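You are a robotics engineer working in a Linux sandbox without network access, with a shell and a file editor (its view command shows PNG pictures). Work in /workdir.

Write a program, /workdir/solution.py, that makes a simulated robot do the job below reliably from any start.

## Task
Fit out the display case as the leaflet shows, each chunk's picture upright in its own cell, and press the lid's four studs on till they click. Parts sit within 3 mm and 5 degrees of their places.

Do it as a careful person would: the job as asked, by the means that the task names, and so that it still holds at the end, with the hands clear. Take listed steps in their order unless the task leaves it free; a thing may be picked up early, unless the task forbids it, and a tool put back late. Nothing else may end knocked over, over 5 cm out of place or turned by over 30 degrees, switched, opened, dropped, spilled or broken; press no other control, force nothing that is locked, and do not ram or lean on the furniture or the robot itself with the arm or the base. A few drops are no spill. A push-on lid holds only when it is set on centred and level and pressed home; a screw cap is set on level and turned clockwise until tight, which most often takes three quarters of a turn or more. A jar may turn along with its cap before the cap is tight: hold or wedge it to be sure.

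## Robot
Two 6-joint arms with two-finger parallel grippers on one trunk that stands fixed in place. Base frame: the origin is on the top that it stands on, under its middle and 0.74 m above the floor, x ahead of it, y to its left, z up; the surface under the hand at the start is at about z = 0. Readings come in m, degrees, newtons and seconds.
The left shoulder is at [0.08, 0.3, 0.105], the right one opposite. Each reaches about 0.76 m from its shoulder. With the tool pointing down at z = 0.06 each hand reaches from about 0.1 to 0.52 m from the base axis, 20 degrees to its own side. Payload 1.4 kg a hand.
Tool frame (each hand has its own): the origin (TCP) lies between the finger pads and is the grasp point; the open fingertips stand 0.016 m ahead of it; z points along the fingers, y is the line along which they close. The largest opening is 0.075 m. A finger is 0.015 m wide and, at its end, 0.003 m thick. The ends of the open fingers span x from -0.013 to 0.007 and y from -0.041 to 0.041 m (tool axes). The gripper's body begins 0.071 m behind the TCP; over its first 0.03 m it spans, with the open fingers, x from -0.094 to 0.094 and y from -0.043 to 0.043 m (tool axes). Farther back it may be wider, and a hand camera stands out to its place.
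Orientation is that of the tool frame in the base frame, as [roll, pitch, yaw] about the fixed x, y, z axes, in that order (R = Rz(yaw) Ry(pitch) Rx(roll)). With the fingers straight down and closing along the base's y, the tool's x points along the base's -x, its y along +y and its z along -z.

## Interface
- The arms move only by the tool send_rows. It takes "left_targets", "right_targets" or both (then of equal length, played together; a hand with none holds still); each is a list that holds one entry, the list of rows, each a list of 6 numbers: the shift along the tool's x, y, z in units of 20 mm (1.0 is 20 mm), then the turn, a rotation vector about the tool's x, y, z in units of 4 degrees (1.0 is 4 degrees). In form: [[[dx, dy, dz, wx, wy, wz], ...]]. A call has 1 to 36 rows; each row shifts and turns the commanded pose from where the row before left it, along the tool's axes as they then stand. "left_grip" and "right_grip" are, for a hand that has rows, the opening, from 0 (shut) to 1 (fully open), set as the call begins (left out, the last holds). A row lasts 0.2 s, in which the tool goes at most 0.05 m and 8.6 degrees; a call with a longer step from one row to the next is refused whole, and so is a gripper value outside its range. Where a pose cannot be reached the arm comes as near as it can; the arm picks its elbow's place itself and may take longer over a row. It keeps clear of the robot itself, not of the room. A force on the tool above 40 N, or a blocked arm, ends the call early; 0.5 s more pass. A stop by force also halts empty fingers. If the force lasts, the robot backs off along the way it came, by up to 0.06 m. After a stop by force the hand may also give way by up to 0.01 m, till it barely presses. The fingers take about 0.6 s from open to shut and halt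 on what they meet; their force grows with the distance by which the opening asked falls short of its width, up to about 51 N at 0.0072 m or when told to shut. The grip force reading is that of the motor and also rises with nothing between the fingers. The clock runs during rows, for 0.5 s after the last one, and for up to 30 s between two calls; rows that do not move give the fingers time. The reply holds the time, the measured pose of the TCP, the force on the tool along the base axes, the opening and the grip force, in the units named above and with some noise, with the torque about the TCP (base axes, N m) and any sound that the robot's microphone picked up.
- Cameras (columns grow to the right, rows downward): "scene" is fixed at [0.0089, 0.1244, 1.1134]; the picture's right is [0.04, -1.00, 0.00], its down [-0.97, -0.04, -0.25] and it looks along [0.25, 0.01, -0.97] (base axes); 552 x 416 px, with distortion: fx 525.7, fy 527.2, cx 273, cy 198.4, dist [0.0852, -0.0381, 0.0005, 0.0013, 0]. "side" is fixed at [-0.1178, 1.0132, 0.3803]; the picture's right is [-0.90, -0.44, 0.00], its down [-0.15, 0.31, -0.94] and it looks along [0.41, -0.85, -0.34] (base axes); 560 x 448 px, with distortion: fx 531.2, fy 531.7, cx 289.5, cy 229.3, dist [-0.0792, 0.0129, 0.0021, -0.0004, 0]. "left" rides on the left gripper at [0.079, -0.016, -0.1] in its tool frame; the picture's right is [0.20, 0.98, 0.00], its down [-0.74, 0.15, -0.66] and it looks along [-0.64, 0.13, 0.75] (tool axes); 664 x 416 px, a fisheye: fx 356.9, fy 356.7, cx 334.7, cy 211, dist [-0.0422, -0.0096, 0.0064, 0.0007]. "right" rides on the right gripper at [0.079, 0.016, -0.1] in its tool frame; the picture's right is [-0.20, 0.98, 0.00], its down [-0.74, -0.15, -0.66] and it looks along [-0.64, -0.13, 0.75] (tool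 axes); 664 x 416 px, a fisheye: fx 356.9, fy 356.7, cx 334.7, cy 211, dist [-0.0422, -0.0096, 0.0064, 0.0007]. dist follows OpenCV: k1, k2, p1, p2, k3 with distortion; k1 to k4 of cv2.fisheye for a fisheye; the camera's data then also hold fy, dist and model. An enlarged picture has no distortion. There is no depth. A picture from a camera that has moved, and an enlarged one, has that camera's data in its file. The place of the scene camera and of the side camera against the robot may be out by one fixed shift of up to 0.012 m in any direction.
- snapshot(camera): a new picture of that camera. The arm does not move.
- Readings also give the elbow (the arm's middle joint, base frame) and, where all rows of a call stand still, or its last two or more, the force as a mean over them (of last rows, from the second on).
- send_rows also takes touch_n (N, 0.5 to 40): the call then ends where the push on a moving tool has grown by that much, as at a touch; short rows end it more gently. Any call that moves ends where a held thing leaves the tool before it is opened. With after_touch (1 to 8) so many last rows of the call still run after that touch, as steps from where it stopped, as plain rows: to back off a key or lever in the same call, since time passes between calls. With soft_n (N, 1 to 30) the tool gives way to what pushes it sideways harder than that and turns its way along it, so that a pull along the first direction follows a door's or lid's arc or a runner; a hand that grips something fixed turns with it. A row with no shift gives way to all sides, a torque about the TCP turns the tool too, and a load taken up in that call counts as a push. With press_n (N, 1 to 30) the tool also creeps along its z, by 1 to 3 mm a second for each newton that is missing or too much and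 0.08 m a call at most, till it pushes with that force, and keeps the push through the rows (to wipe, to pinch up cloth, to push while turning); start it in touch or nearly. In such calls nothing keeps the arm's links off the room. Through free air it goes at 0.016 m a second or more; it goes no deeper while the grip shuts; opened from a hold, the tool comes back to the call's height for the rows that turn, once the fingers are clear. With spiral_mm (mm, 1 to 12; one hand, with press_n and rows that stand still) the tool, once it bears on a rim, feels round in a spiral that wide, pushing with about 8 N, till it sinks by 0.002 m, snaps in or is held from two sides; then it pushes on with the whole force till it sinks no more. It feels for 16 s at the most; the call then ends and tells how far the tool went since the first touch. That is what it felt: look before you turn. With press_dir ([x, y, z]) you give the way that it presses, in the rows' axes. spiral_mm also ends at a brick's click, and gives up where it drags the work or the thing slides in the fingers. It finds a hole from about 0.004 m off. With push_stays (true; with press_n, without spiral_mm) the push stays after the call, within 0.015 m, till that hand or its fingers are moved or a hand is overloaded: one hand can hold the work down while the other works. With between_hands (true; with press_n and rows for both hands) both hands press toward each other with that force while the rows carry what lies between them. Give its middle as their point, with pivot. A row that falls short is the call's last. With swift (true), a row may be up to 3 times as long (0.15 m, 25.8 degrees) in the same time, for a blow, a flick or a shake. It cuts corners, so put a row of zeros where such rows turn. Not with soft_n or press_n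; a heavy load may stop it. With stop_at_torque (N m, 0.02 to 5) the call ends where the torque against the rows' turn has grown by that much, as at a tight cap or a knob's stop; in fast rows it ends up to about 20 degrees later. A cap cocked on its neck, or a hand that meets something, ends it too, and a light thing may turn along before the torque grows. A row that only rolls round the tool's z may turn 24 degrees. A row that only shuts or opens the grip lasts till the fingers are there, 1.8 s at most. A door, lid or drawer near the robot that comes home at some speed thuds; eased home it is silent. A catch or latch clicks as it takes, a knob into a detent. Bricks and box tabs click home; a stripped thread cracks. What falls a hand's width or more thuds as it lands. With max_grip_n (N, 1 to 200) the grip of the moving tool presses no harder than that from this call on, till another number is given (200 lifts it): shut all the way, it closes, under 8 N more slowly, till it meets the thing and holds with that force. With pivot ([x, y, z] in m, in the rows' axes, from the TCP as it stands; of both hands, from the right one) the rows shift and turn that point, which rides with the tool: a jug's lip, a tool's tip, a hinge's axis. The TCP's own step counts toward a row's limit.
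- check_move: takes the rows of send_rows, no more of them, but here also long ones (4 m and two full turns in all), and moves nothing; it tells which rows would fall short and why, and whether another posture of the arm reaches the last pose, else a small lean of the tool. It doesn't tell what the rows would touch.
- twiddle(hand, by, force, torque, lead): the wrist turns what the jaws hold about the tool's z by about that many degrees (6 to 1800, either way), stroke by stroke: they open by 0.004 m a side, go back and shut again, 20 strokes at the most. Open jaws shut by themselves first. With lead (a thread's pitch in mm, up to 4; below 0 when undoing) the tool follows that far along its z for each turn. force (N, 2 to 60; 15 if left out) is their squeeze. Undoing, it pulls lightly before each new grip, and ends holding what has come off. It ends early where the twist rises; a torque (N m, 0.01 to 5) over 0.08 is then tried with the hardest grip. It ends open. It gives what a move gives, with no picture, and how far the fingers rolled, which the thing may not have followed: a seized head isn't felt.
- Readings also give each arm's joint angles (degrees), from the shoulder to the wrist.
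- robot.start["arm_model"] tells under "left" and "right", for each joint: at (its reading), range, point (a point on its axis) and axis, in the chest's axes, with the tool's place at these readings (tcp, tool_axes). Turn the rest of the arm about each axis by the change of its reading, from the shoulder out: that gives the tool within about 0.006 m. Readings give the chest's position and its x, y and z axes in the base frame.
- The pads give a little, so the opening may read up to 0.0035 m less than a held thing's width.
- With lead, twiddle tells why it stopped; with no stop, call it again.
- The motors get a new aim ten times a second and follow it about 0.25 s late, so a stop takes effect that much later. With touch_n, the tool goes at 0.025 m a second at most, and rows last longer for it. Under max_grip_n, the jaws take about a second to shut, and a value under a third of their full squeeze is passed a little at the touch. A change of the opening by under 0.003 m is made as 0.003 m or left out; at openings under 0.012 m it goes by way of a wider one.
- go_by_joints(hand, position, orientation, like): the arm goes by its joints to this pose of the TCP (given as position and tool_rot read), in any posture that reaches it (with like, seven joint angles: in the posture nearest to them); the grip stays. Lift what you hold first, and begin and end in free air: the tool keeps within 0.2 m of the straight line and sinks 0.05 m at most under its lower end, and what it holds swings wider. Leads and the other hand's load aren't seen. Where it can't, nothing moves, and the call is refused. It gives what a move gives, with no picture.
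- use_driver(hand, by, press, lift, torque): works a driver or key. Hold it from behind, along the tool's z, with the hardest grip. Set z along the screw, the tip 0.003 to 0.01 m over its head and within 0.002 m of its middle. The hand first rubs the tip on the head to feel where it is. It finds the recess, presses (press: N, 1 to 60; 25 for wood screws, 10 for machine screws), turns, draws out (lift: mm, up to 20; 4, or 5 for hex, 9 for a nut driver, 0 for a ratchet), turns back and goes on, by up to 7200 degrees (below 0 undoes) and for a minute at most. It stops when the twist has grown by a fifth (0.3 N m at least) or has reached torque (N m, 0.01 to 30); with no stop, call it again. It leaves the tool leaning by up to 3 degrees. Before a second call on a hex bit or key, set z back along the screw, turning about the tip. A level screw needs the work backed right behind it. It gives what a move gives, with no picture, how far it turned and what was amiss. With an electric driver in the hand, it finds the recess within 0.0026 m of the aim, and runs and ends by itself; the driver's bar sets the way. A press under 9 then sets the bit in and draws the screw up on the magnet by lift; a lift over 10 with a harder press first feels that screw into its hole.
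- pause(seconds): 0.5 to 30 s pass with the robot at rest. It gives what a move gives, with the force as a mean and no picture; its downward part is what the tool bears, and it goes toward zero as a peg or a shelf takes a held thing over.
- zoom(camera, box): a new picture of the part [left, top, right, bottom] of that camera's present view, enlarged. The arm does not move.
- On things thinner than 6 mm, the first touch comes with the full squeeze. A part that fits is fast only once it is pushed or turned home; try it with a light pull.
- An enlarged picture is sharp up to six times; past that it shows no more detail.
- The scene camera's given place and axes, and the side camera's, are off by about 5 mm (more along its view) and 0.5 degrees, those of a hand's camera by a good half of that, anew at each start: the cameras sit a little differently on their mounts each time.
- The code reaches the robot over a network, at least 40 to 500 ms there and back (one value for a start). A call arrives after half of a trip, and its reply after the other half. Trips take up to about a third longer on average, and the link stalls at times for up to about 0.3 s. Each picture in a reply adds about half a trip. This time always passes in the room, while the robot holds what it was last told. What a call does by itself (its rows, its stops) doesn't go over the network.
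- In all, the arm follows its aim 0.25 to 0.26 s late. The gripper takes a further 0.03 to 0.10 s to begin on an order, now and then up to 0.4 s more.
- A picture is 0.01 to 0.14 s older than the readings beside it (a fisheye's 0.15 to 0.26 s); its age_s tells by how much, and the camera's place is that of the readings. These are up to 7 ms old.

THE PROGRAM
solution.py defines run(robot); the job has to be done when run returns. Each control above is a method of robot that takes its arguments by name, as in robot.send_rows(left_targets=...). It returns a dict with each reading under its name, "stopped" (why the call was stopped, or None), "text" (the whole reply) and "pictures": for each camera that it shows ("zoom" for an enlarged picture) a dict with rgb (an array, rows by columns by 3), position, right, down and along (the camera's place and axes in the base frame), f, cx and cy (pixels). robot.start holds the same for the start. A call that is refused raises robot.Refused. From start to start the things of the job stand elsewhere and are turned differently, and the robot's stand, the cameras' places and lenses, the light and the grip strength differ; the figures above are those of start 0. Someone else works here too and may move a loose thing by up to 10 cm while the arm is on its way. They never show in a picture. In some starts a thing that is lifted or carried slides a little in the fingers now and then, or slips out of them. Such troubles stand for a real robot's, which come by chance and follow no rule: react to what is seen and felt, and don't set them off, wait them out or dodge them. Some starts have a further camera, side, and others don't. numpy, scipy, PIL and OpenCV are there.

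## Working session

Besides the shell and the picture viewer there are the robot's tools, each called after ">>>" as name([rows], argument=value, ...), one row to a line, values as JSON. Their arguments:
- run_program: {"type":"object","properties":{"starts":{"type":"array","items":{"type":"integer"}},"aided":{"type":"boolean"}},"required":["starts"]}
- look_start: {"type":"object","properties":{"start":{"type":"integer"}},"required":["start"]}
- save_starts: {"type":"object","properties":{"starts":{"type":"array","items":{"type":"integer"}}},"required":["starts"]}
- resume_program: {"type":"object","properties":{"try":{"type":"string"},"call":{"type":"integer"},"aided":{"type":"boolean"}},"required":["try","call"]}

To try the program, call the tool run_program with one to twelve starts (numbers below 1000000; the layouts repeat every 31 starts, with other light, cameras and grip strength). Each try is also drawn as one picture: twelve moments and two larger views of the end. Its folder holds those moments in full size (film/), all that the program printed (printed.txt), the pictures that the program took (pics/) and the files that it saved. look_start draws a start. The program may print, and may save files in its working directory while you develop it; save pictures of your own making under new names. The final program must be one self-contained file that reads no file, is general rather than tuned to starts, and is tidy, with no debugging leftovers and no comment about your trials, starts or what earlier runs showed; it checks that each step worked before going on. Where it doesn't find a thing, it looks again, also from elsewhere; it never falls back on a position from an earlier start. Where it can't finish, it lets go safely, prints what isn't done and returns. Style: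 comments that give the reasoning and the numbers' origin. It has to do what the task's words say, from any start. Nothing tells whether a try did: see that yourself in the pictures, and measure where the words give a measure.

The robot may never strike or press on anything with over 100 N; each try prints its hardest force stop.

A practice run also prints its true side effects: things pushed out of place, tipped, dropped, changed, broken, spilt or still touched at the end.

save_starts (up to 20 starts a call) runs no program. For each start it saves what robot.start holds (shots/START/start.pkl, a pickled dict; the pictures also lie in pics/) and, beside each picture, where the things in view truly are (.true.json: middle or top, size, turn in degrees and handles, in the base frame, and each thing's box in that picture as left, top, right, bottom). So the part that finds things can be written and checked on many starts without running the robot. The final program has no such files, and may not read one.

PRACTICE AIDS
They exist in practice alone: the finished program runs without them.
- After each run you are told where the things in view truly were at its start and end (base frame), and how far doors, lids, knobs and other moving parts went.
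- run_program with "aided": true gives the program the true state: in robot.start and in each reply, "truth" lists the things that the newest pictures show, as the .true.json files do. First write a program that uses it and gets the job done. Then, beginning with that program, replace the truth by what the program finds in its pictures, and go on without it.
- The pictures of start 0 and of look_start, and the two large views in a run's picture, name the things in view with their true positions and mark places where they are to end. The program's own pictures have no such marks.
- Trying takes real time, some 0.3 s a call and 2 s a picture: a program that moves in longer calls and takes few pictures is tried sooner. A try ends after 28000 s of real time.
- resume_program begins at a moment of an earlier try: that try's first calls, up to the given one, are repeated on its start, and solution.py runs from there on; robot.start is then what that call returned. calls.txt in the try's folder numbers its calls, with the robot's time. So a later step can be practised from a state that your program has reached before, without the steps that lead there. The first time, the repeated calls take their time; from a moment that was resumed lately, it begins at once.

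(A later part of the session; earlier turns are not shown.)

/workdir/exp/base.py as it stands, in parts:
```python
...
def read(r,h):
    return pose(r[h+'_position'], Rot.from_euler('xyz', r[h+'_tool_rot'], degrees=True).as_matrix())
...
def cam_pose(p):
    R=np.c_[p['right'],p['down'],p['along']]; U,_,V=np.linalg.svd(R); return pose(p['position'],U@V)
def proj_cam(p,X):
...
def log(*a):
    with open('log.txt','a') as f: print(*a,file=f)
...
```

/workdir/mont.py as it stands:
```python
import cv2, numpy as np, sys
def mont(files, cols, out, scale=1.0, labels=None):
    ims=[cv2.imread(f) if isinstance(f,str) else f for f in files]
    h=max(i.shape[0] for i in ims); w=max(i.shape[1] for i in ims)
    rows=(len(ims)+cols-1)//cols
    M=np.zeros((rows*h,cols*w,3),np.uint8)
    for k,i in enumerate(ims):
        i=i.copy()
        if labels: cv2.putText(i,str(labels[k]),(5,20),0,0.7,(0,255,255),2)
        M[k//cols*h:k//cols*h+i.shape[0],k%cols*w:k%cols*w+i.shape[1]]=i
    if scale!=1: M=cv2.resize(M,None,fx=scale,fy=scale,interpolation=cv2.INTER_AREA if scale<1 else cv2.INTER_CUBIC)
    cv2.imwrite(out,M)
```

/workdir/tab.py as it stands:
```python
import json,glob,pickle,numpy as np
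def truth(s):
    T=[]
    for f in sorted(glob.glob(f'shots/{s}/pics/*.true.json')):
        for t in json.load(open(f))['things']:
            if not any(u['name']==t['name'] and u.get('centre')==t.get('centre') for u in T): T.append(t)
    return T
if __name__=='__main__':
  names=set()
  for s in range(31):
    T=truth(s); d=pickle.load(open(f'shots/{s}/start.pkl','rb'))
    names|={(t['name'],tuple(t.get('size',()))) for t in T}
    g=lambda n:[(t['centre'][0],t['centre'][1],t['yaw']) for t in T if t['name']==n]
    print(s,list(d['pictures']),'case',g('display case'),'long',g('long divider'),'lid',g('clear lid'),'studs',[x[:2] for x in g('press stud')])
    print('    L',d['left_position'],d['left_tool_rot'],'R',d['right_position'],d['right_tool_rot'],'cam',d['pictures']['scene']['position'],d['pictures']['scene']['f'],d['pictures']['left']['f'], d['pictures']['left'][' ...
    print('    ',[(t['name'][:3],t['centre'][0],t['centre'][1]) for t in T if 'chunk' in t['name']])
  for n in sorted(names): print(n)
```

```bash
cd /workdir && python3 -c "
import pickle
from mont import *
S,L=pickle.load(open('runs/007_start18/log.pkl','rb'))
g=lambda tags:[list(l[2]['pictures'].values())[0]['rgb'][...,::-1] for l in L if l[0] in tags]
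G=g(['stud','notch','slot','lid','chunk']); print(len(G))
G=[(255*(i/255.)**0.7).astype('uint8') for i in G]
mont(G,3,'v/a.png',0.8)
for l in L[:3]: print(l[2]['text'],{k:(v if k!='rgb' else v.shape) for k,v in list(l[2]['pictures'].values())[0].items()})
"
```

```text
14
taken {'position': array([0.2521, 0.4329, 0.151 ]), 'right': array([-2.000e-01,  9.797e-01,  2.000e-04]), 'down': array([0.7404, 0.151 , 0.6549]), 'along': array([ 0.6417,  0.1312, -0.7558]), 'f': 356.9, 'cx': 334.7, 'cy': 211.0, 'fy': 356.7, 'dist': array([-0.0422, -0.0096,  0.0064,  0.0007]), 'model': 'fisheye', 'age_s': 0.213, 'rgb': (416, 664, 3)}
3.57 times; it has an f, cx and cy of its own {'position': array([0.2521, 0.4329, 0.151 ]), 'right': array([-2.000e-01,  9.797e-01,  2.000e-04]), 'down': array([0.7405, 0.151 , 0.6549]), 'along': array([ 0.6416,  0.1312, -0.7558]), 'f': 1274.6, 'cx': 425.2, 'cy': 466.0, 'age_s': 0.22, 'rgb': (664, 664, 3)}
taken {'position': array([0.324 , 0.4823, 0.1922]), 'right': array([-0.2014,  0.9795,  0.0022]), 'down': array([0.7367, 0.15  , 0.6594]), 'along': array([ 0.6456,  0.1345, -0.7517]), 'f': 356.9, 'cx': 334.7, 'cy': 211.0, 'fy': 356.7, 'dist': array([-0.0422, -0.0096,  0.0064,  0.0007]), 'model': 'fisheye', 'age_s': 0.219, 'rgb': (416, 664, 3)}
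```

View /workdir/v/a.png

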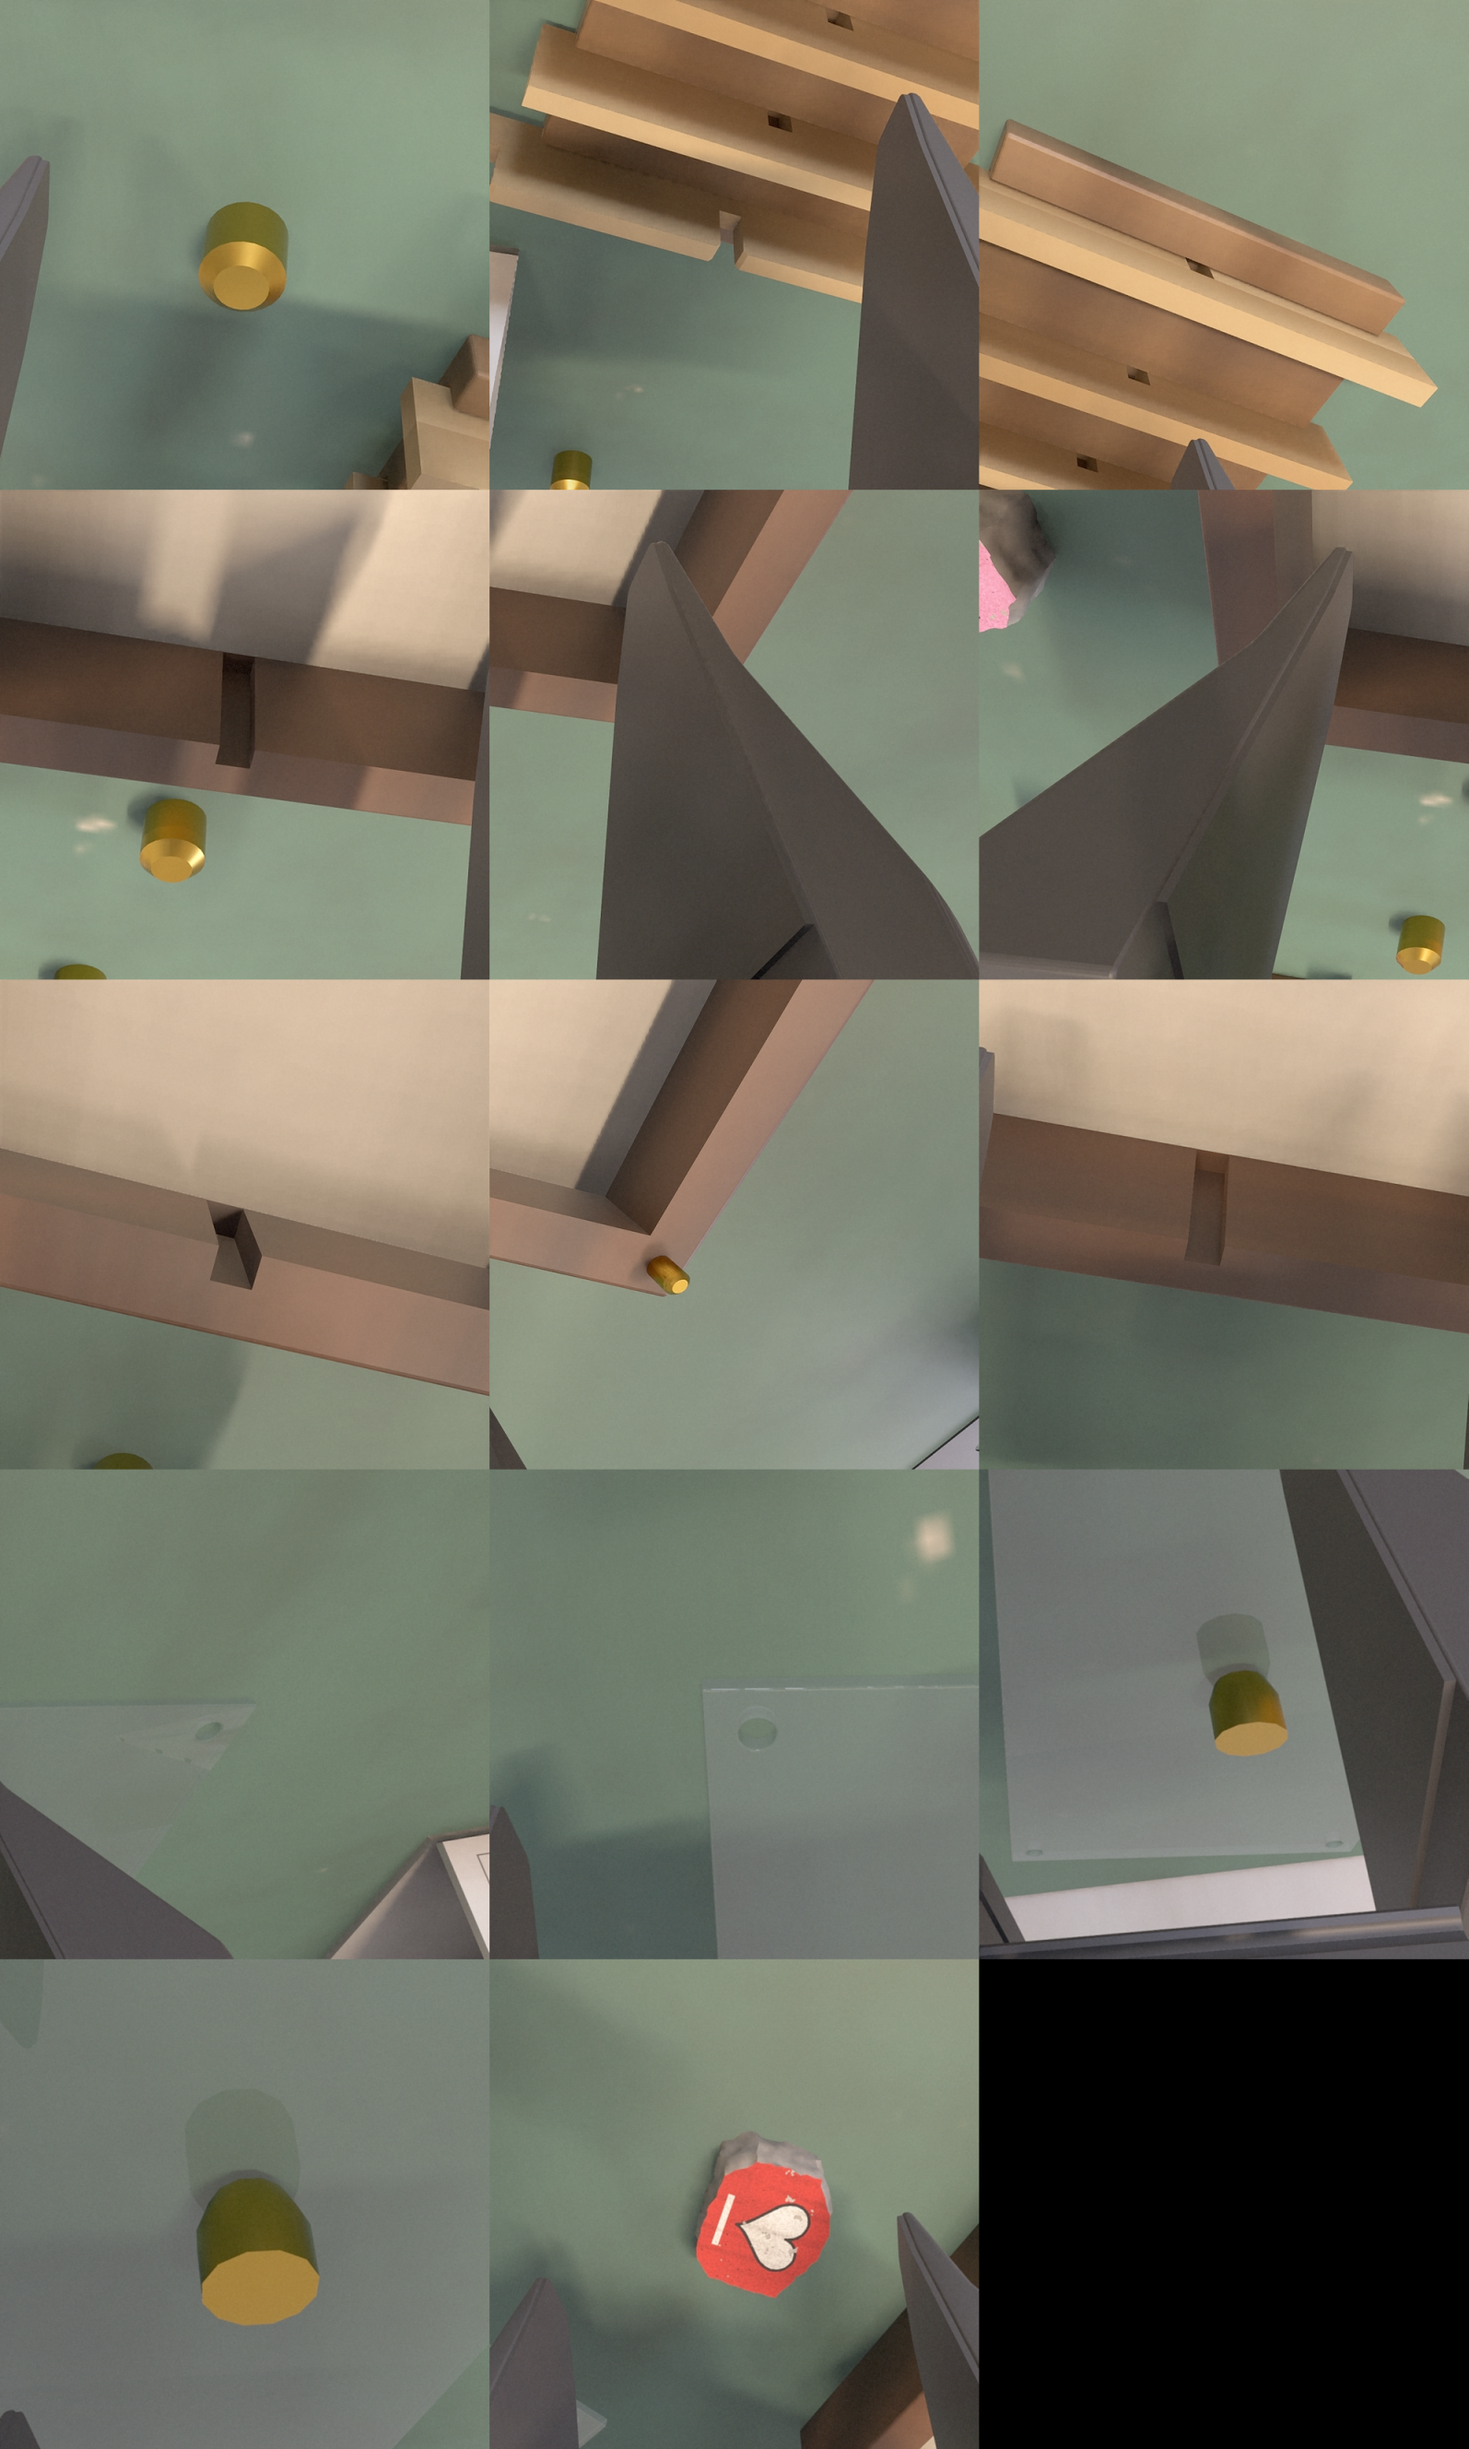

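```bash
cd /workdir
cat > ortho.py <<'E'
import pickle,sys; sys.path.insert(0,'exp')
from base import *; from mont import *
ims=[]
for s in range(31):
    d=pickle.load(open(f'shots/{s}/start.pkl','rb')); p=d['pictures']['scene']
    xs=np.arange(0.95,-0.15,-0.005); ys=np.arange(0.85,-0.85,-0.005)
    X,Y=np.meshgrid(xs,ys,indexing='ij'); P=np.stack([X,Y,0*X],-1)
    T=cam_pose(p); C=(P-T[:3,3])@T[:3,:3]; uv=proj_cam(p,C).astype('float32'); uv[np.hypot(C[...,0],C[...,1])>1.45*C[...,2]]=-9
    im=cv2.remap(p['rgb'][...,::-1],uv[...,0],uv[...,1],cv2.INTER_LINEAR)
    im[10::20,10::20]=255
    ims.append(im)
mont(ims[:30],5,'v/a.png',labels=range(31))
E
python3 ortho.py
```

```text
(no output)
```

View /workdir/v/a.png

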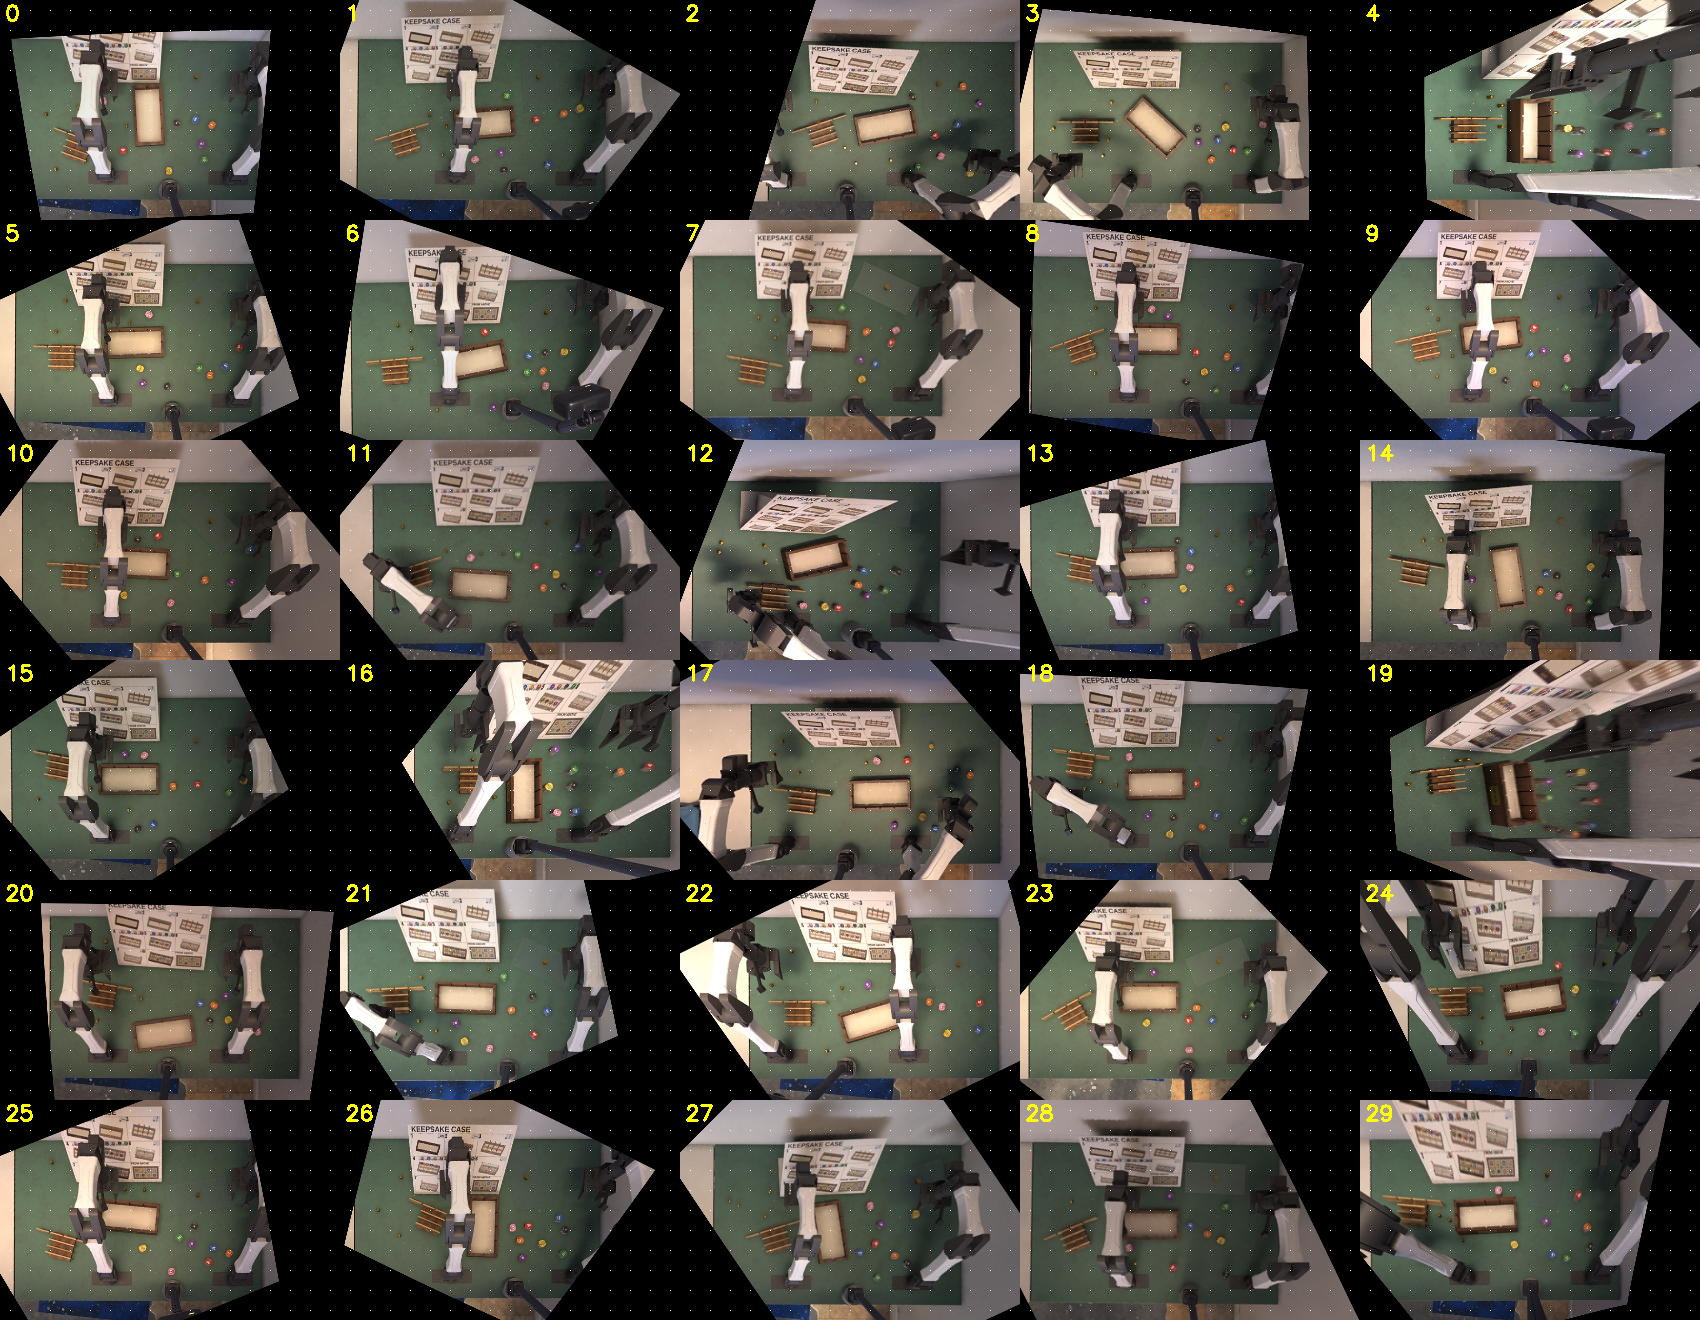

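```bash
cd /workdir && mkdir -p src && cat > src/10_geom.py <<'E'
import itertools

import cv2
import numpy as np
from scipy.optimize import least_squares, linear_sum_assignment
from scipy.spatial import ConvexHull

MM = 0.001
DEG = np.pi / 180
UP = np.array([0.0, 0.0, 1.0])


# ---------------------------------------------------------------- poses
# A pose is a 4 x 4 matrix; a small change of one is six numbers, shift then turn.

def turn(vector):
    return cv2.Rodrigues(np.asarray(vector, float))[0]


def turn_vector(R):
    return cv2.Rodrigues(np.ascontiguousarray(R))[0].ravel()


def pose(place=(0, 0, 0), R=None):
    T = np.eye(4)
    T[:3, 3] = place
    if R is not None:
        T[:3, :3] = R
    return T


def standing(x, y, yaw=0.0, z=0.0):
    """Pose of an upright thing."""
    return pose((x, y, z), turn(UP * yaw))


def yaw_of(T):
    return np.arctan2(T[1, 0], T[0, 0])


def lean_of(T):
    return np.arccos(np.clip(T[2, 2], -1, 1))


def wrap(angle):
    return (angle + np.pi) % (2 * np.pi) - np.pi


def inverse(T):
    return pose(-T[:3, :3].T @ T[:3, 3], T[:3, :3].T)


def carry(T, points):
    return np.asarray(points, float) @ T[:3, :3].T + T[:3, 3]


def shifted(T, by):
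    return pose(T[:3, 3] + by, T[:3, :3])


def nudge(six):
    return pose(six[:3], turn(six[3:]))


def as_six(T):
    return np.r_[T[:3, 3], turn_vector(T[:3, :3])]


def apart(A, B):
    """Shift and turn, in the outer frame, that take pose A to pose B."""
    return np.r_[B[:3, 3] - A[:3, 3], turn_vector(B[:3, :3] @ A[:3, :3].T)]


def advanced(T, six):
    return pose(T[:3, 3] + six[:3], turn(six[3:]) @ T[:3, :3])


def adjoint(T):
    """Takes a small change in T's own frame to the same change in the outer frame."""
    R = T[:3, :3]
    return np.block([[R, np.cross(T[:3, 3], R.T).T], [np.zeros((3, 3)), R]])


def spread(shift, angle):
    """Covariance of a pose from its standard deviations (one or three of each kind)."""
    return np.diag(np.r_[np.ones(3) * shift, np.ones(3) * angle] ** 2)


def unit(v):
    return v / (np.linalg.norm(v, axis=-1, keepdims=True) + 1e-12)


def length(v):
    return float(np.linalg.norm(v))


E
cat > src/20_picture.py <<'E'
# ---------------------------------------------------------------- pictures

def tint(rgb):
    """Log red/green, log blue/green and log brightness: the light shifts these, but
    leaves the step between two neighbouring materials nearly the same."""
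    v = np.log(np.maximum(rgb, 0) + 6.0)
    return np.stack([v[..., 0] - v[..., 1], v[..., 2] - v[..., 1], np.log(rgb.mean(-1) + 6.0)], -1)


class Picture:
    """A picture with its lens. Points are in the camera's frame; T is the camera's pose."""

    def __init__(self, data):
        self.rgb = cv2.GaussianBlur(data["rgb"].astype(np.float32), (0, 0), 0.7)
        self.height, self.width = self.rgb.shape[:2]
        self.focal = np.array([data["f"], data.get("fy", data["f"])])
        self.centre = np.array([data["cx"], data["cy"]]) - PIXEL_CENTRE
        self.model, self.dist = data.get("model"), data.get("dist")
        u, _, v = np.linalg.svd(np.c_[data["right"], data["down"], data["along"]])
        self.T = pose(data["position"], u @ v)

    def _bend(self, t):
        k, t2 = self.dist, t * t
        return 1 + t2 * (k[0] + t2 * (k[1] + t2 * (k[2] + t2 * k[3])))

    def _distort(self, ab):
        k, a, b = self.dist, ab[..., 0], ab[..., 1]
        r2 = np.minimum(a * a + b * b, 2.2)         # the polynomial folds back far outside the picture
        s = 1 + r2 * (k[0] + r2 * (k[1] + r2 * k[4]))
        return np.stack([a * s + 2 * k[2] * a * b + k[3] * (r2 + 2 * a * a),
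                         b * s + k[2] * (r2 + 2 * b * b) + 2 * k[3] * a * b], -1)

    def project(self, X):
        X = np.asarray(X, float)
        if self.model == "fisheye":
            r = np.hypot(X[..., 0], X[..., 1]) + 1e-12
            t = np.arctan2(r, X[..., 2])
            ab = X[..., :2] * (t * self._bend(t) / r)[..., None]
        else:
            ab = X[..., :2] / np.maximum(X[..., 2:], 1e-3)
            if self.model == "radial":
                ab = self._distort(ab)
        return ab * self.focal + self.centre

    def rays(self, uv):
        seen = (np.asarray(uv, float) - self.centre) / self.focal
        if self.model == "fisheye":
            t = r = np.linalg.norm(seen, axis=-1, keepdims=True) + 1e-12
            for _ in range(5):
                t = r / self._bend(t)
            return np.concatenate([seen / r * np.sin(t), np.cos(t)], -1)
        ab = seen
        if self.model == "radial":
            for _ in range(6):
                ab = ab + seen - self._distort(ab)
        return unit(np.concatenate([ab, np.ones_like(ab[..., :1])], -1))

    def pixel(self, points):
        """Where points of the room appear."""
        return self.project(carry(inverse(self.T), points))

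    def on_level(self, uv, z):
        """The points of the room at height z that appear at these pixels."""
        d = self.rays(uv) @ self.T[:3, :3].T
        return self.T[:3, 3] + d * (z - self.T[2, 3]) / np.minimum(d[..., 2:], -1e-3)

    def inside(self, uv, margin=4):
        ok = ((uv >= margin) & (uv <= np.array([self.width, self.height]) - 1 - margin)).all(-1)
        if self.model == "fisheye":                 # its corners are black
            ok &= np.linalg.norm(uv - self.centre, axis=-1) < 0.535 * self.width - margin
        return ok

    def sample(self, uv, image=None):
        grid = np.clip(uv, -1e4, 1e4).astype(np.float32).reshape(len(uv), -1, 2)
        image = self.rgb if image is None else image
        values = cv2.remap(image, grid, None, cv2.INTER_LINEAR, borderMode=cv2.BORDER_REPLICATE)
        return values.reshape(uv.shape[:-1] + image.shape[2:])


E
cat > src/30_shapes.py <<'E'
# ---------------------------------------------------------------- shapes and their fit to pictures

# Typical tint() of each material, sampled from enlarged pictures. HAND hides what is behind it.
MAT, WALNUT, FELT, PINE, BEECH, BRASS, PAPER, HAND = range(8)
TINTS = np.array([[-0.24, -0.27, 4.35], [0.42, -0.28, 4.05], [0.14, -0.20, 5.00], [0.30, -0.46, 4.70],
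                  [0.42, -0.45, 4.35], [0.20, -1.20, 4.20], [0.12, -0.08, 5.15], [0.05, 0.05, 3.90]])


def block(x, y, z):
    return np.array(list(itertools.product(x, y, z)), float)


def line(a, b, pitch=3 * MM):
    """Points along an edge, each with the edge's direction (n x 6)."""
    a, b = np.asarray(a, float), np.asarray(b, float)
    n = max(2, round(length(b - a) / pitch))
    return np.c_[a + np.outer((np.arange(n) + 0.5) / n, b - a), np.tile(unit(b - a), (n, 1))]


def loop(corners, pitch=3 * MM):
    return np.vstack([line(a, b, pitch) for a, b in zip(corners, np.roll(corners, -1, 0))])


def rectangle(half_x, half_y, z):
    return np.array([[half_x, half_y, z], [-half_x, half_y, z], [-half_x, -half_y, z], [half_x, -half_y, z]])


class Shape:
    """Convex pieces, each given as (corner points, material), and points along the edges."""

    def __init__(self, pieces, edges=()):
        faces = [np.unique(ConvexHull(points).equations.round(7), axis=0) for points, _ in pieces]
        most = max(map(len, faces))
        self.faces = np.array([np.vstack([f] + [f[:1]] * (most - len(f))) for f in faces])
        self.materials = np.array([material for _, material in pieces])
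        self.corners = np.vstack([points for points, _ in pieces])
        self.edges = np.vstack(edges) if len(edges) else np.zeros((0, 6))

    def cast(self, T, rays):
        """Distance, material and face normal that rays from the camera meet; T is the shape's pose there."""
        normals = self.faces[..., :3]
        outside = (normals @ inverse(T)[:3, 3] + self.faces[..., 3])[..., None].astype(np.float32)
        slope = normals.astype(np.float32) @ (rays @ T[:3, :3]).T.astype(np.float32)
        at = -outside / np.where(slope == 0, 1e-12, slope)
        entering = np.where(slope < 0, at, -np.inf)
        enter, leave = entering.max(1), np.where(slope >= 0, at, np.inf).min(1)
        enter = np.where((enter < leave) & (enter > 0), enter, np.inf)
        piece, ray = enter.argmin(0), np.arange(len(rays))
        face = entering[piece, :, ray].argmax(1)
        return enter[piece, ray], self.materials[piece], normals[piece, face] @ T[:3, :3].T

    def clearance(self, T, points):
        """A lower bound of each point's distance from the shape at pose T."""
        local = carry(inverse(T), points)
        return (self.faces[..., :3] @ local.T + self.faces[..., 3:]).max(1).min(0)

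    def edges_seen_from(self, eye):
        return self.edges

    def outline(self, picture, T, others):
        """Edge points that show in the picture: places, pixel normals, and the step in tint across each."""
        edges = self.edges_seen_from(inverse(T)[:3, 3])
        X, uv, normal = edge_pixels(picture, T, edges)
        keep = picture.inside(uv)
        edges, X, uv, normal = edges[keep], X[keep], uv[keep], normal[keep]
        scene = [(self, T)] + list(others)
        distance = np.linalg.norm(X, axis=1)
        near, one, face_one = cast(scene, picture.rays(uv - 1.5 * normal))
        far, two, face_two = cast(scene, picture.rays(uv + 1.5 * normal))
        crease = (face_one * face_two).sum(1) < 0.5
        keep = (cast(scene, unit(X))[0] > distance - 1.5 * MM) & (one != HAND) & (two != HAND)
        keep &= (one != two) | (crease & (one != MAT))
        return edges[keep, :3], normal[keep], (TINTS[two] - TINTS[one])[keep]


def cast(scene, rays):
    """What rays meet first among (shape, pose) pairs; the mat where they meet nothing."""
    distance, material, normal = np.full(len(rays), np.inf), np.full(len(rays), MAT), np.zeros((len(rays), 3))
    for shape, T in scene if len(rays) else ():
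        d, m, n = shape.cast(T, rays)
        nearer = d < distance
        distance[nearer], material[nearer], normal[nearer] = d[nearer], m[nearer], n[nearer]
    return distance, material, normal


def edge_pixels(picture, T, edges):
    X = carry(T, edges[:, :3])
    uv = picture.project(X)
    along = unit(picture.project(carry(T, edges[:, :3] + 1e-4 * edges[:, 3:6])) - uv)
    return X, uv, np.c_[-along[:, 1], along[:, 0]]


def find_steps(picture, uv, normal, step, reach, strip=2):
    """Along each normal, the places (pixels) where the colour changes, and how well each change
    matches the expected step in tint. Where no step is expected (a crease), any counts a little."""
    s = np.arange(-reach - 3.0, reach + 4.0)
    along = np.c_[-normal[:, 1], normal[:, 0]]
    track = uv[:, None] + s[:, None] * normal[:, None]
    profile = np.mean([picture.sample(track + k * along[:, None]) for k in range(-strip, strip + 1)], 0)
    slope = np.linalg.norm(profile[:, 2:] - profile[:, :-2], axis=2)
    before, here, after = slope[:, 1:-3], slope[:, 2:-2], slope[:, 3:-1]
    offset = s[3:-3] + np.clip(0.5 * (after - before) / np.maximum(2 * here - before - after, 1e-3), -0.5, 0.5)
    change = tint((profile[:, 5:-1] + profile[:, 6:]) / 2) - tint((profile[:, 1:-5] + profile[:, :-6]) / 2)
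    trust = 1 / np.array([0.08, 0.14, 0.45]) ** 2       # shade changes brightness most, red/green least
    size = (step ** 2 * trust).sum(1, keepdims=True)
    match = np.clip((change * (step * trust)[:, None]).sum(2) / np.maximum(size, 1e-9) / 0.7, 0, 1) ** 2
    match = np.where(size > 0, match, 0.4 * np.clip(np.abs(change[..., 2]) / 0.2, 0, 1) ** 2)
    strongest = cv2.dilate(here, np.ones((1, 7), np.uint8))
    peak = (here > before) & (here >= after) & (here > 0.5 * strongest) & picture.inside(track[:, 3:-3], 2)
    weight = match * peak
    best = np.argsort(-weight, axis=1)[:, :6]
    return np.take_along_axis(offset, best, 1), np.take_along_axis(weight, best, 1)


class Fit:
    """A shape's pose in a camera's frame, its covariance (own frame), what the pictures alone
    tell (information, and pull away from the guess), and the share of edge points that were found."""

    def __init__(self, T, cov, information=None, pull=None, share=0.0, count=0):
        self.T, self.cov, self.information, self.pull = T, cov, information, pull
        self.share, self.count = share, count


def fit_edges(pictures, shape, guess, cov, others=lambda T: (), rounds=4):
    """Move a shape from a guessed pose (with covariance) until its edges lie on the pictures' edges.
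    All pictures are from one place. others(T) lists the (shape, pose) pairs around it."""
    prior, T, open_cov = np.linalg.inv(cov), guess, cov
    trials = np.random.default_rng(0).standard_normal((3000, 6))
    for stage in range(rounds):
        J, offset, weight, floor = [], [], [], []
        for picture in pictures:
            X, normal, step = shape.outline(picture, T, others(T))
            if not len(X):
                continue
            uv = picture.project(carry(T, X))
            gradient = np.stack([((picture.project(carry(T, X + 1e-5 * e)) - uv) * normal).sum(1) / 1e-5
                                 for e in np.eye(3)], 1)
            j = np.c_[gradient, np.cross(X, gradient)]
            reach = int(np.clip(3 * np.sqrt(((j @ open_cov) * j).sum(1).max()), 5 if stage > 1 else 9, 70))
            o, w = find_steps(picture, uv, normal, step, reach)
            J.append(j), offset.append(o), weight.append(w)
            floor.append(np.maximum(0.6, 0.12 * MM * np.linalg.norm(gradient, axis=1)))
        if sum(map(len, J)) < 8:
            return Fit(guess, cov)
        J, offset, weight, floor = map(np.concatenate, (J, offset, weight, floor))
        base = as_six(inverse(guess) @ T)
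        width = np.sqrt(((J @ open_cov) * J).sum(1))
        x = np.zeros(6)
        if stage == 0 and np.median(width) > 1.5:
            x = search_edges(J, offset, weight, trials @ np.linalg.cholesky(cov).T, width, prior)
        for blur in (6, 4, 3, 2, 1.5, 1.2, 1, 1)[min(2 * stage, 4):]:
            sigma = (floor * blur)[:, None]
            miss = offset - (J @ x)[:, None]
            p = weight * np.exp(-0.5 * (miss / sigma) ** 2)
            sure = p.sum(1) / (p.sum(1) + 0.12)
            target = (p * offset).sum(1) / (p.sum(1) + 1e-12)
            Jw = J * (sure / sigma[:, 0] ** 2)[:, None] * 0.5       # neighbours' errors are not independent
            information = Jw.T @ J
            x = np.linalg.solve(information + prior, Jw.T @ target - prior @ base)
        T = T @ nudge(x)
        open_cov = np.linalg.inv(information + prior)
    found = np.minimum((weight * (np.abs(miss) < 2 * sigma)).sum(1) / 0.25, 1)
    return Fit(T, open_cov, information, (information + prior) @ as_six(inverse(guess) @ T),
               found.mean(), found.sum())


def search_edges(J, offset, weight, trials, width, prior):
    """Coarse to fine, the change of pose among many trials that brings most edge points near a step."""
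    some = slice(None, None, max(1, len(J) // 200))
    J, offset, weight, width = J[some], offset[some], weight[some], width[some]
    grid, rows = np.arange(-80, 81), np.arange(len(J))
    best = np.zeros((1, 6))
    for scale in (1.3, 0.45, 0.18, 0.07):
        sigma = np.maximum(1.2, 0.25 * scale * width)[:, None, None]
        table = (weight[..., None] * np.exp(-0.5 * ((offset[..., None] - grid) / sigma) ** 2)).max(1)
        x = np.vstack([best, best[np.arange(len(trials)) % len(best)] + scale * trials])
        score = table[rows, np.clip(np.rint(x @ J.T).astype(int), -80, 80) + 80].mean(1)
        best = x[np.argsort(0.002 * ((x @ prior) * x).sum(1) - score)[:20]]
    return best[0]


E
cat > dev.py <<'E'
import glob,pickle,sys,json,time
import numpy as np
np.set_printoptions(precision=4, suppress=True, linewidth=200)
PIXEL_CENTRE=0.0
for _f in sorted(glob.glob('/workdir/src/*.py')): exec(compile(open(_f).read(),_f,'exec'))
from mont import mont
def draw(pic,shape,T,others=(),z=2,im=None,col=None):
    if im is None: im=cv2.resize((255*(pic.rgb[...,::-1]/255)**0.75).astype('uint8'),None,fx=z,fy=z,interpolation=cv2.INTER_CUBIC)
    X,n,st=shape.outline(pic,T,others)
    for uv,s in zip(pic.project(carry(T,X)),st):
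        cv2.circle(im,tuple(np.int32(((uv+.5)*z-.5)*16)),14,col or ((0,255,255) if s.any() else (255,255,0)),-1,cv2.LINE_AA,4)
    return im
E
cat > cal1.py <<'E'
from dev import *
def mkcase(p):
    OX,OY,IX,IY,RIM,FL,PITCH,SW,SD=np.array(p)*MM
    pieces=[(block((-OX,OX),(IY,OY),(0,RIM)),WALNUT),(block((-OX,OX),(-IY,-OY),(0,RIM)),WALNUT),(block((IX,OX),(-OY,OY),(0,RIM)),WALNUT),(block((-IX,-OX),(-OY,OY),(0,RIM)),WALNUT),(block((-IX,IX),(-IY,IY),(0,FL)),FELT)]
    def lp(hx,hy,z):
        c=rectangle(hx,hy,z); return np.vstack([line(a,b,length(a-b)/n) for a,b,n in zip(c,np.roll(c,-1,0),(90,44,90,44))])
    E=[lp(OX,OY,RIM),lp(OX,OY,0),lp(IX,IY,RIM),lp(IX,IY,FL)]
    return Shape(pieces,E)
p0=np.array([146,72,134,60,36,6,68.5,3.5,4])
if __name__=='__main__':
  obs=[]; ims=[]
  for s in (18,21,29):
    S,L=pickle.load(open(f'runs/006_start{s}/log.pkl','rb'))
    t=S['truth'][0]; W=standing(*t['centre'][:2],t['yaw']*DEG); C=mkcase(p0)
    for tag,r,rep,cmd in L:
        if tag not in('hand','display case'): continue
        pic=Picture(list(rep['pictures'].values())[0]); G=inverse(pic.T)@W; A=adjoint(inverse(G))
        cov=A@(spread(.008,2.5*DEG) if tag=='hand' else spread(.006,.5*DEG))@A.T
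        t0=time.time(); f=fit_edges([pic],C,G,cov); 
        print(s,tag,'%.2f %.2f'%(time.time()-t0,f.share),(apart(pic.T,W@inverse(f.T))/np.r_[[MM]*3,[DEG]*3]).round(1))
        obs.append((s,tag,pic,f.T,W,r)); ims.append(draw(pic,C,f.T,z=1))
  pickle.dump(obs,open('v/obs.pkl','wb'))
  mont([ims[i] for i in (0,1,2,5,9,12,20,21,26,40,41,48)],3,'v/a.png',0.85)
E
python3 cal1.py
```

```text
18 display case 0.19 0.66 [ 9.2 -0.4  5.  -0.2 -0.1 -0.1]
18 display case 0.16 0.58 [ 7.4  6.6 -0.4 -0.4  0.4 -0.2]
18 hand 0.08 0.82 [-3.   0.2 -0.4  0.2 -0.4  1.7]
18 hand 0.08 0.85 [-2.7  0.6 -0.2  0.2 -0.3  1.7]
18 hand 0.08 0.88 [-2.6 -0.1 -0.2  0.3 -0.2  1.6]
18 hand 0.08 0.81 [-1.8  2.   0.3  0.2  0.1  1.8]
18 hand 0.08 0.73 [-1.9  5.9  1.2  0.1  0.4  1.9]
18 hand 0.09 0.77 [0.2 3.6 1.5 0.6 0.6 1.7]
18 hand 0.08 0.62 [ 1.2  7.8  0.3 -0.4  1.   1.3]
18 hand 0.09 0.46 [-1.2  6.6  0.7  0.1  0.5  1.9]
18 hand 0.07 0.64 [-1.3  1.6  0.8  0.8  0.3  1.9]
18 hand 0.12 0.67 [-3.1  2.1 -0.6 -0.1 -0.3  1.2]
18 hand 0.13 0.74 [-3.8  1.  -2.2 -0.1 -0.7  1.7]
18 hand 0.17 0.57 [-3.3  5.6 -3.4  0.2 -0.9  1.4]
18 hand 0.14 0.73 [ 1.8 -3.1  0.1  0.8  0.6  1.6]
18 hand 0.12 0.74 [-1.5 -0.6  0.2  0.4 -0.2  1.3]
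18 hand 0.18 0.62 [ 0.5 -4.  -0.7  0.9  0.1  1.6]
18 hand 0.18 0.82 [-1.7 -0.1 -1.1  0.4 -0.2  1.8]
18 hand 0.13 0.96 [-3.8  1.7 -1.  -0.1 -0.1  1.5]
18 hand 0.14 0.73 [-1.9 -1.7 -0.7  0.7 -0.5  1.6]
21 display case 0.12 0.78 [ 7.1 -9.5 -4.  -0.1  0.4 -0.1]
21 display case 0.19 0.70 [-0.2 -0.3 -4.5  0.3  0.3  0.3]
21 hand 0.15 0.78 [-1.1 -0.7 -2.9  2.9  0.3 -1.6]
21 hand 0.13 0.79 [-0.9 -0.7 -3.   3.   0.3 -1.4]
21 hand 0.13 0.82 [ 1.4 -1.5 -2.1  3.1  0.8 -1.7]
21 hand 0.19 0.72 [ 5.   3.3  1.5  2.7  0.7 -1.7]
21 hand 0.18 0.62 [-1.9  7.5 13.3  3.5 -0.5 -1.5]
21 hand 0.17 0.74 [ 2.9  1.5  4.   3.1 -0.5 -1.3]
21 hand 0.16 0.55 [ 4.4  2.1  4.2  3.   0.1 -1.7]
21 hand 0.17 0.46 [ 1.3 -0.2  3.   3.2 -0.3 -1.7]
21 hand 0.13 0.61 [ 3.  -0.3  3.8  3.7 -0.9 -1.4]
21 hand 0.16 0.60 [-1.8  1.3 -3.1  2.7  0.3 -2. ]
21 hand 0.15 0.63 [-2.4  0.6 -3.5  2.3  0.5 -1.5]
21 hand 0.22 0.57 [-1.7 -1.  -3.6  3.2 -0.3 -1.8]
21 hand 0.20 0.65 [ 3.2 -6.  -5.6  3.3  1.8 -1.4]
21 hand 0.20 0.75 [-2.1 -6.8 -8.2  3.2  0.7 -1.7]
21 hand 0.25 0.59 [ -0.7 -10.   -9.4   3.6   1.1  -1.5]
21 hand 0.27 0.78 [-0.7 -0.2 -4.2  3.2  0.1 -1.3]
21 hand 0.23 0.88 [-1.1  2.6 -4.7  3.2  0.1 -1. ]
21 hand 0.23 0.62 [-0.6 -1.6 -2.7  2.9  0.1 -2.1]
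29 display case 0.20 0.95 [ 0.9  4.1  4.2 -0.5  0.5 -0.3]
29 display case 0.22 0.76 [ 6.6 11.1 -5.2  0.2  0.1  0. ]
29 hand 0.17 0.87 [ 3.9  1.6 -2.6 -1.8  1.1 -0.7]
29 hand 0.16 0.87 [ 4.6  1.3 -2.5 -1.7  1.3 -0.8]
29 hand 0.14 0.89 [ 4.3  1.6 -2.4 -1.8  1.2 -0.7]
29 hand 0.10 0.72 [ 5.1  3.9 -5.4 -1.8  1.5 -0.8]
29 hand 0.25 0.71 [-0.3  0.4 -5.6 -0.8  0.6 -0.4]
29 hand 0.22 0.83 [-3.4 -0.5 -6.2 -0.8 -0.2 -0.5]
29 hand 0.18 0.61 [ 2.   3.9 -7.8 -1.6  1.  -1.1]
29 hand 0.23 0.45 [-3.   2.7 -7.6 -1.3 -0.4 -0.5]
29 hand 0.16 0.62 [ 0.4 -2.9 -6.2 -0.   0.8 -0.4]
29 hand 0.25 0.59 [ 0.4  4.  -3.4 -2.   0.5 -1.2]
29 hand 0.28 0.71 [-1.5  3.4 -6.8 -2.  -0.8 -0.9]
29 hand 0.31 0.75 [ 0.5  0.8 -5.9 -1.1  0.4 -0.8]
29 hand 0.27 0.67 [ 4.   0.5 -0.7 -1.7  1.1 -0.5]
29 hand 0.22 0.65 [-2.9  4.7  1.9 -2.7 -0.3 -1. ]
29 hand 0.21 0.62 [-1.7  1.5  0.4 -2.2 -0.1 -0.9]
29 hand 0.21 0.81 [ 0.3 -0.  -4.  -1.4  0.5 -0.5]
29 hand 0.15 0.96 [-0.6  1.8 -3.1 -1.3  0.6 -1.3]
29 hand 0.16 0.70 [ 0.5  0.7 -4.7 -1.8  0.  -0.5]
```

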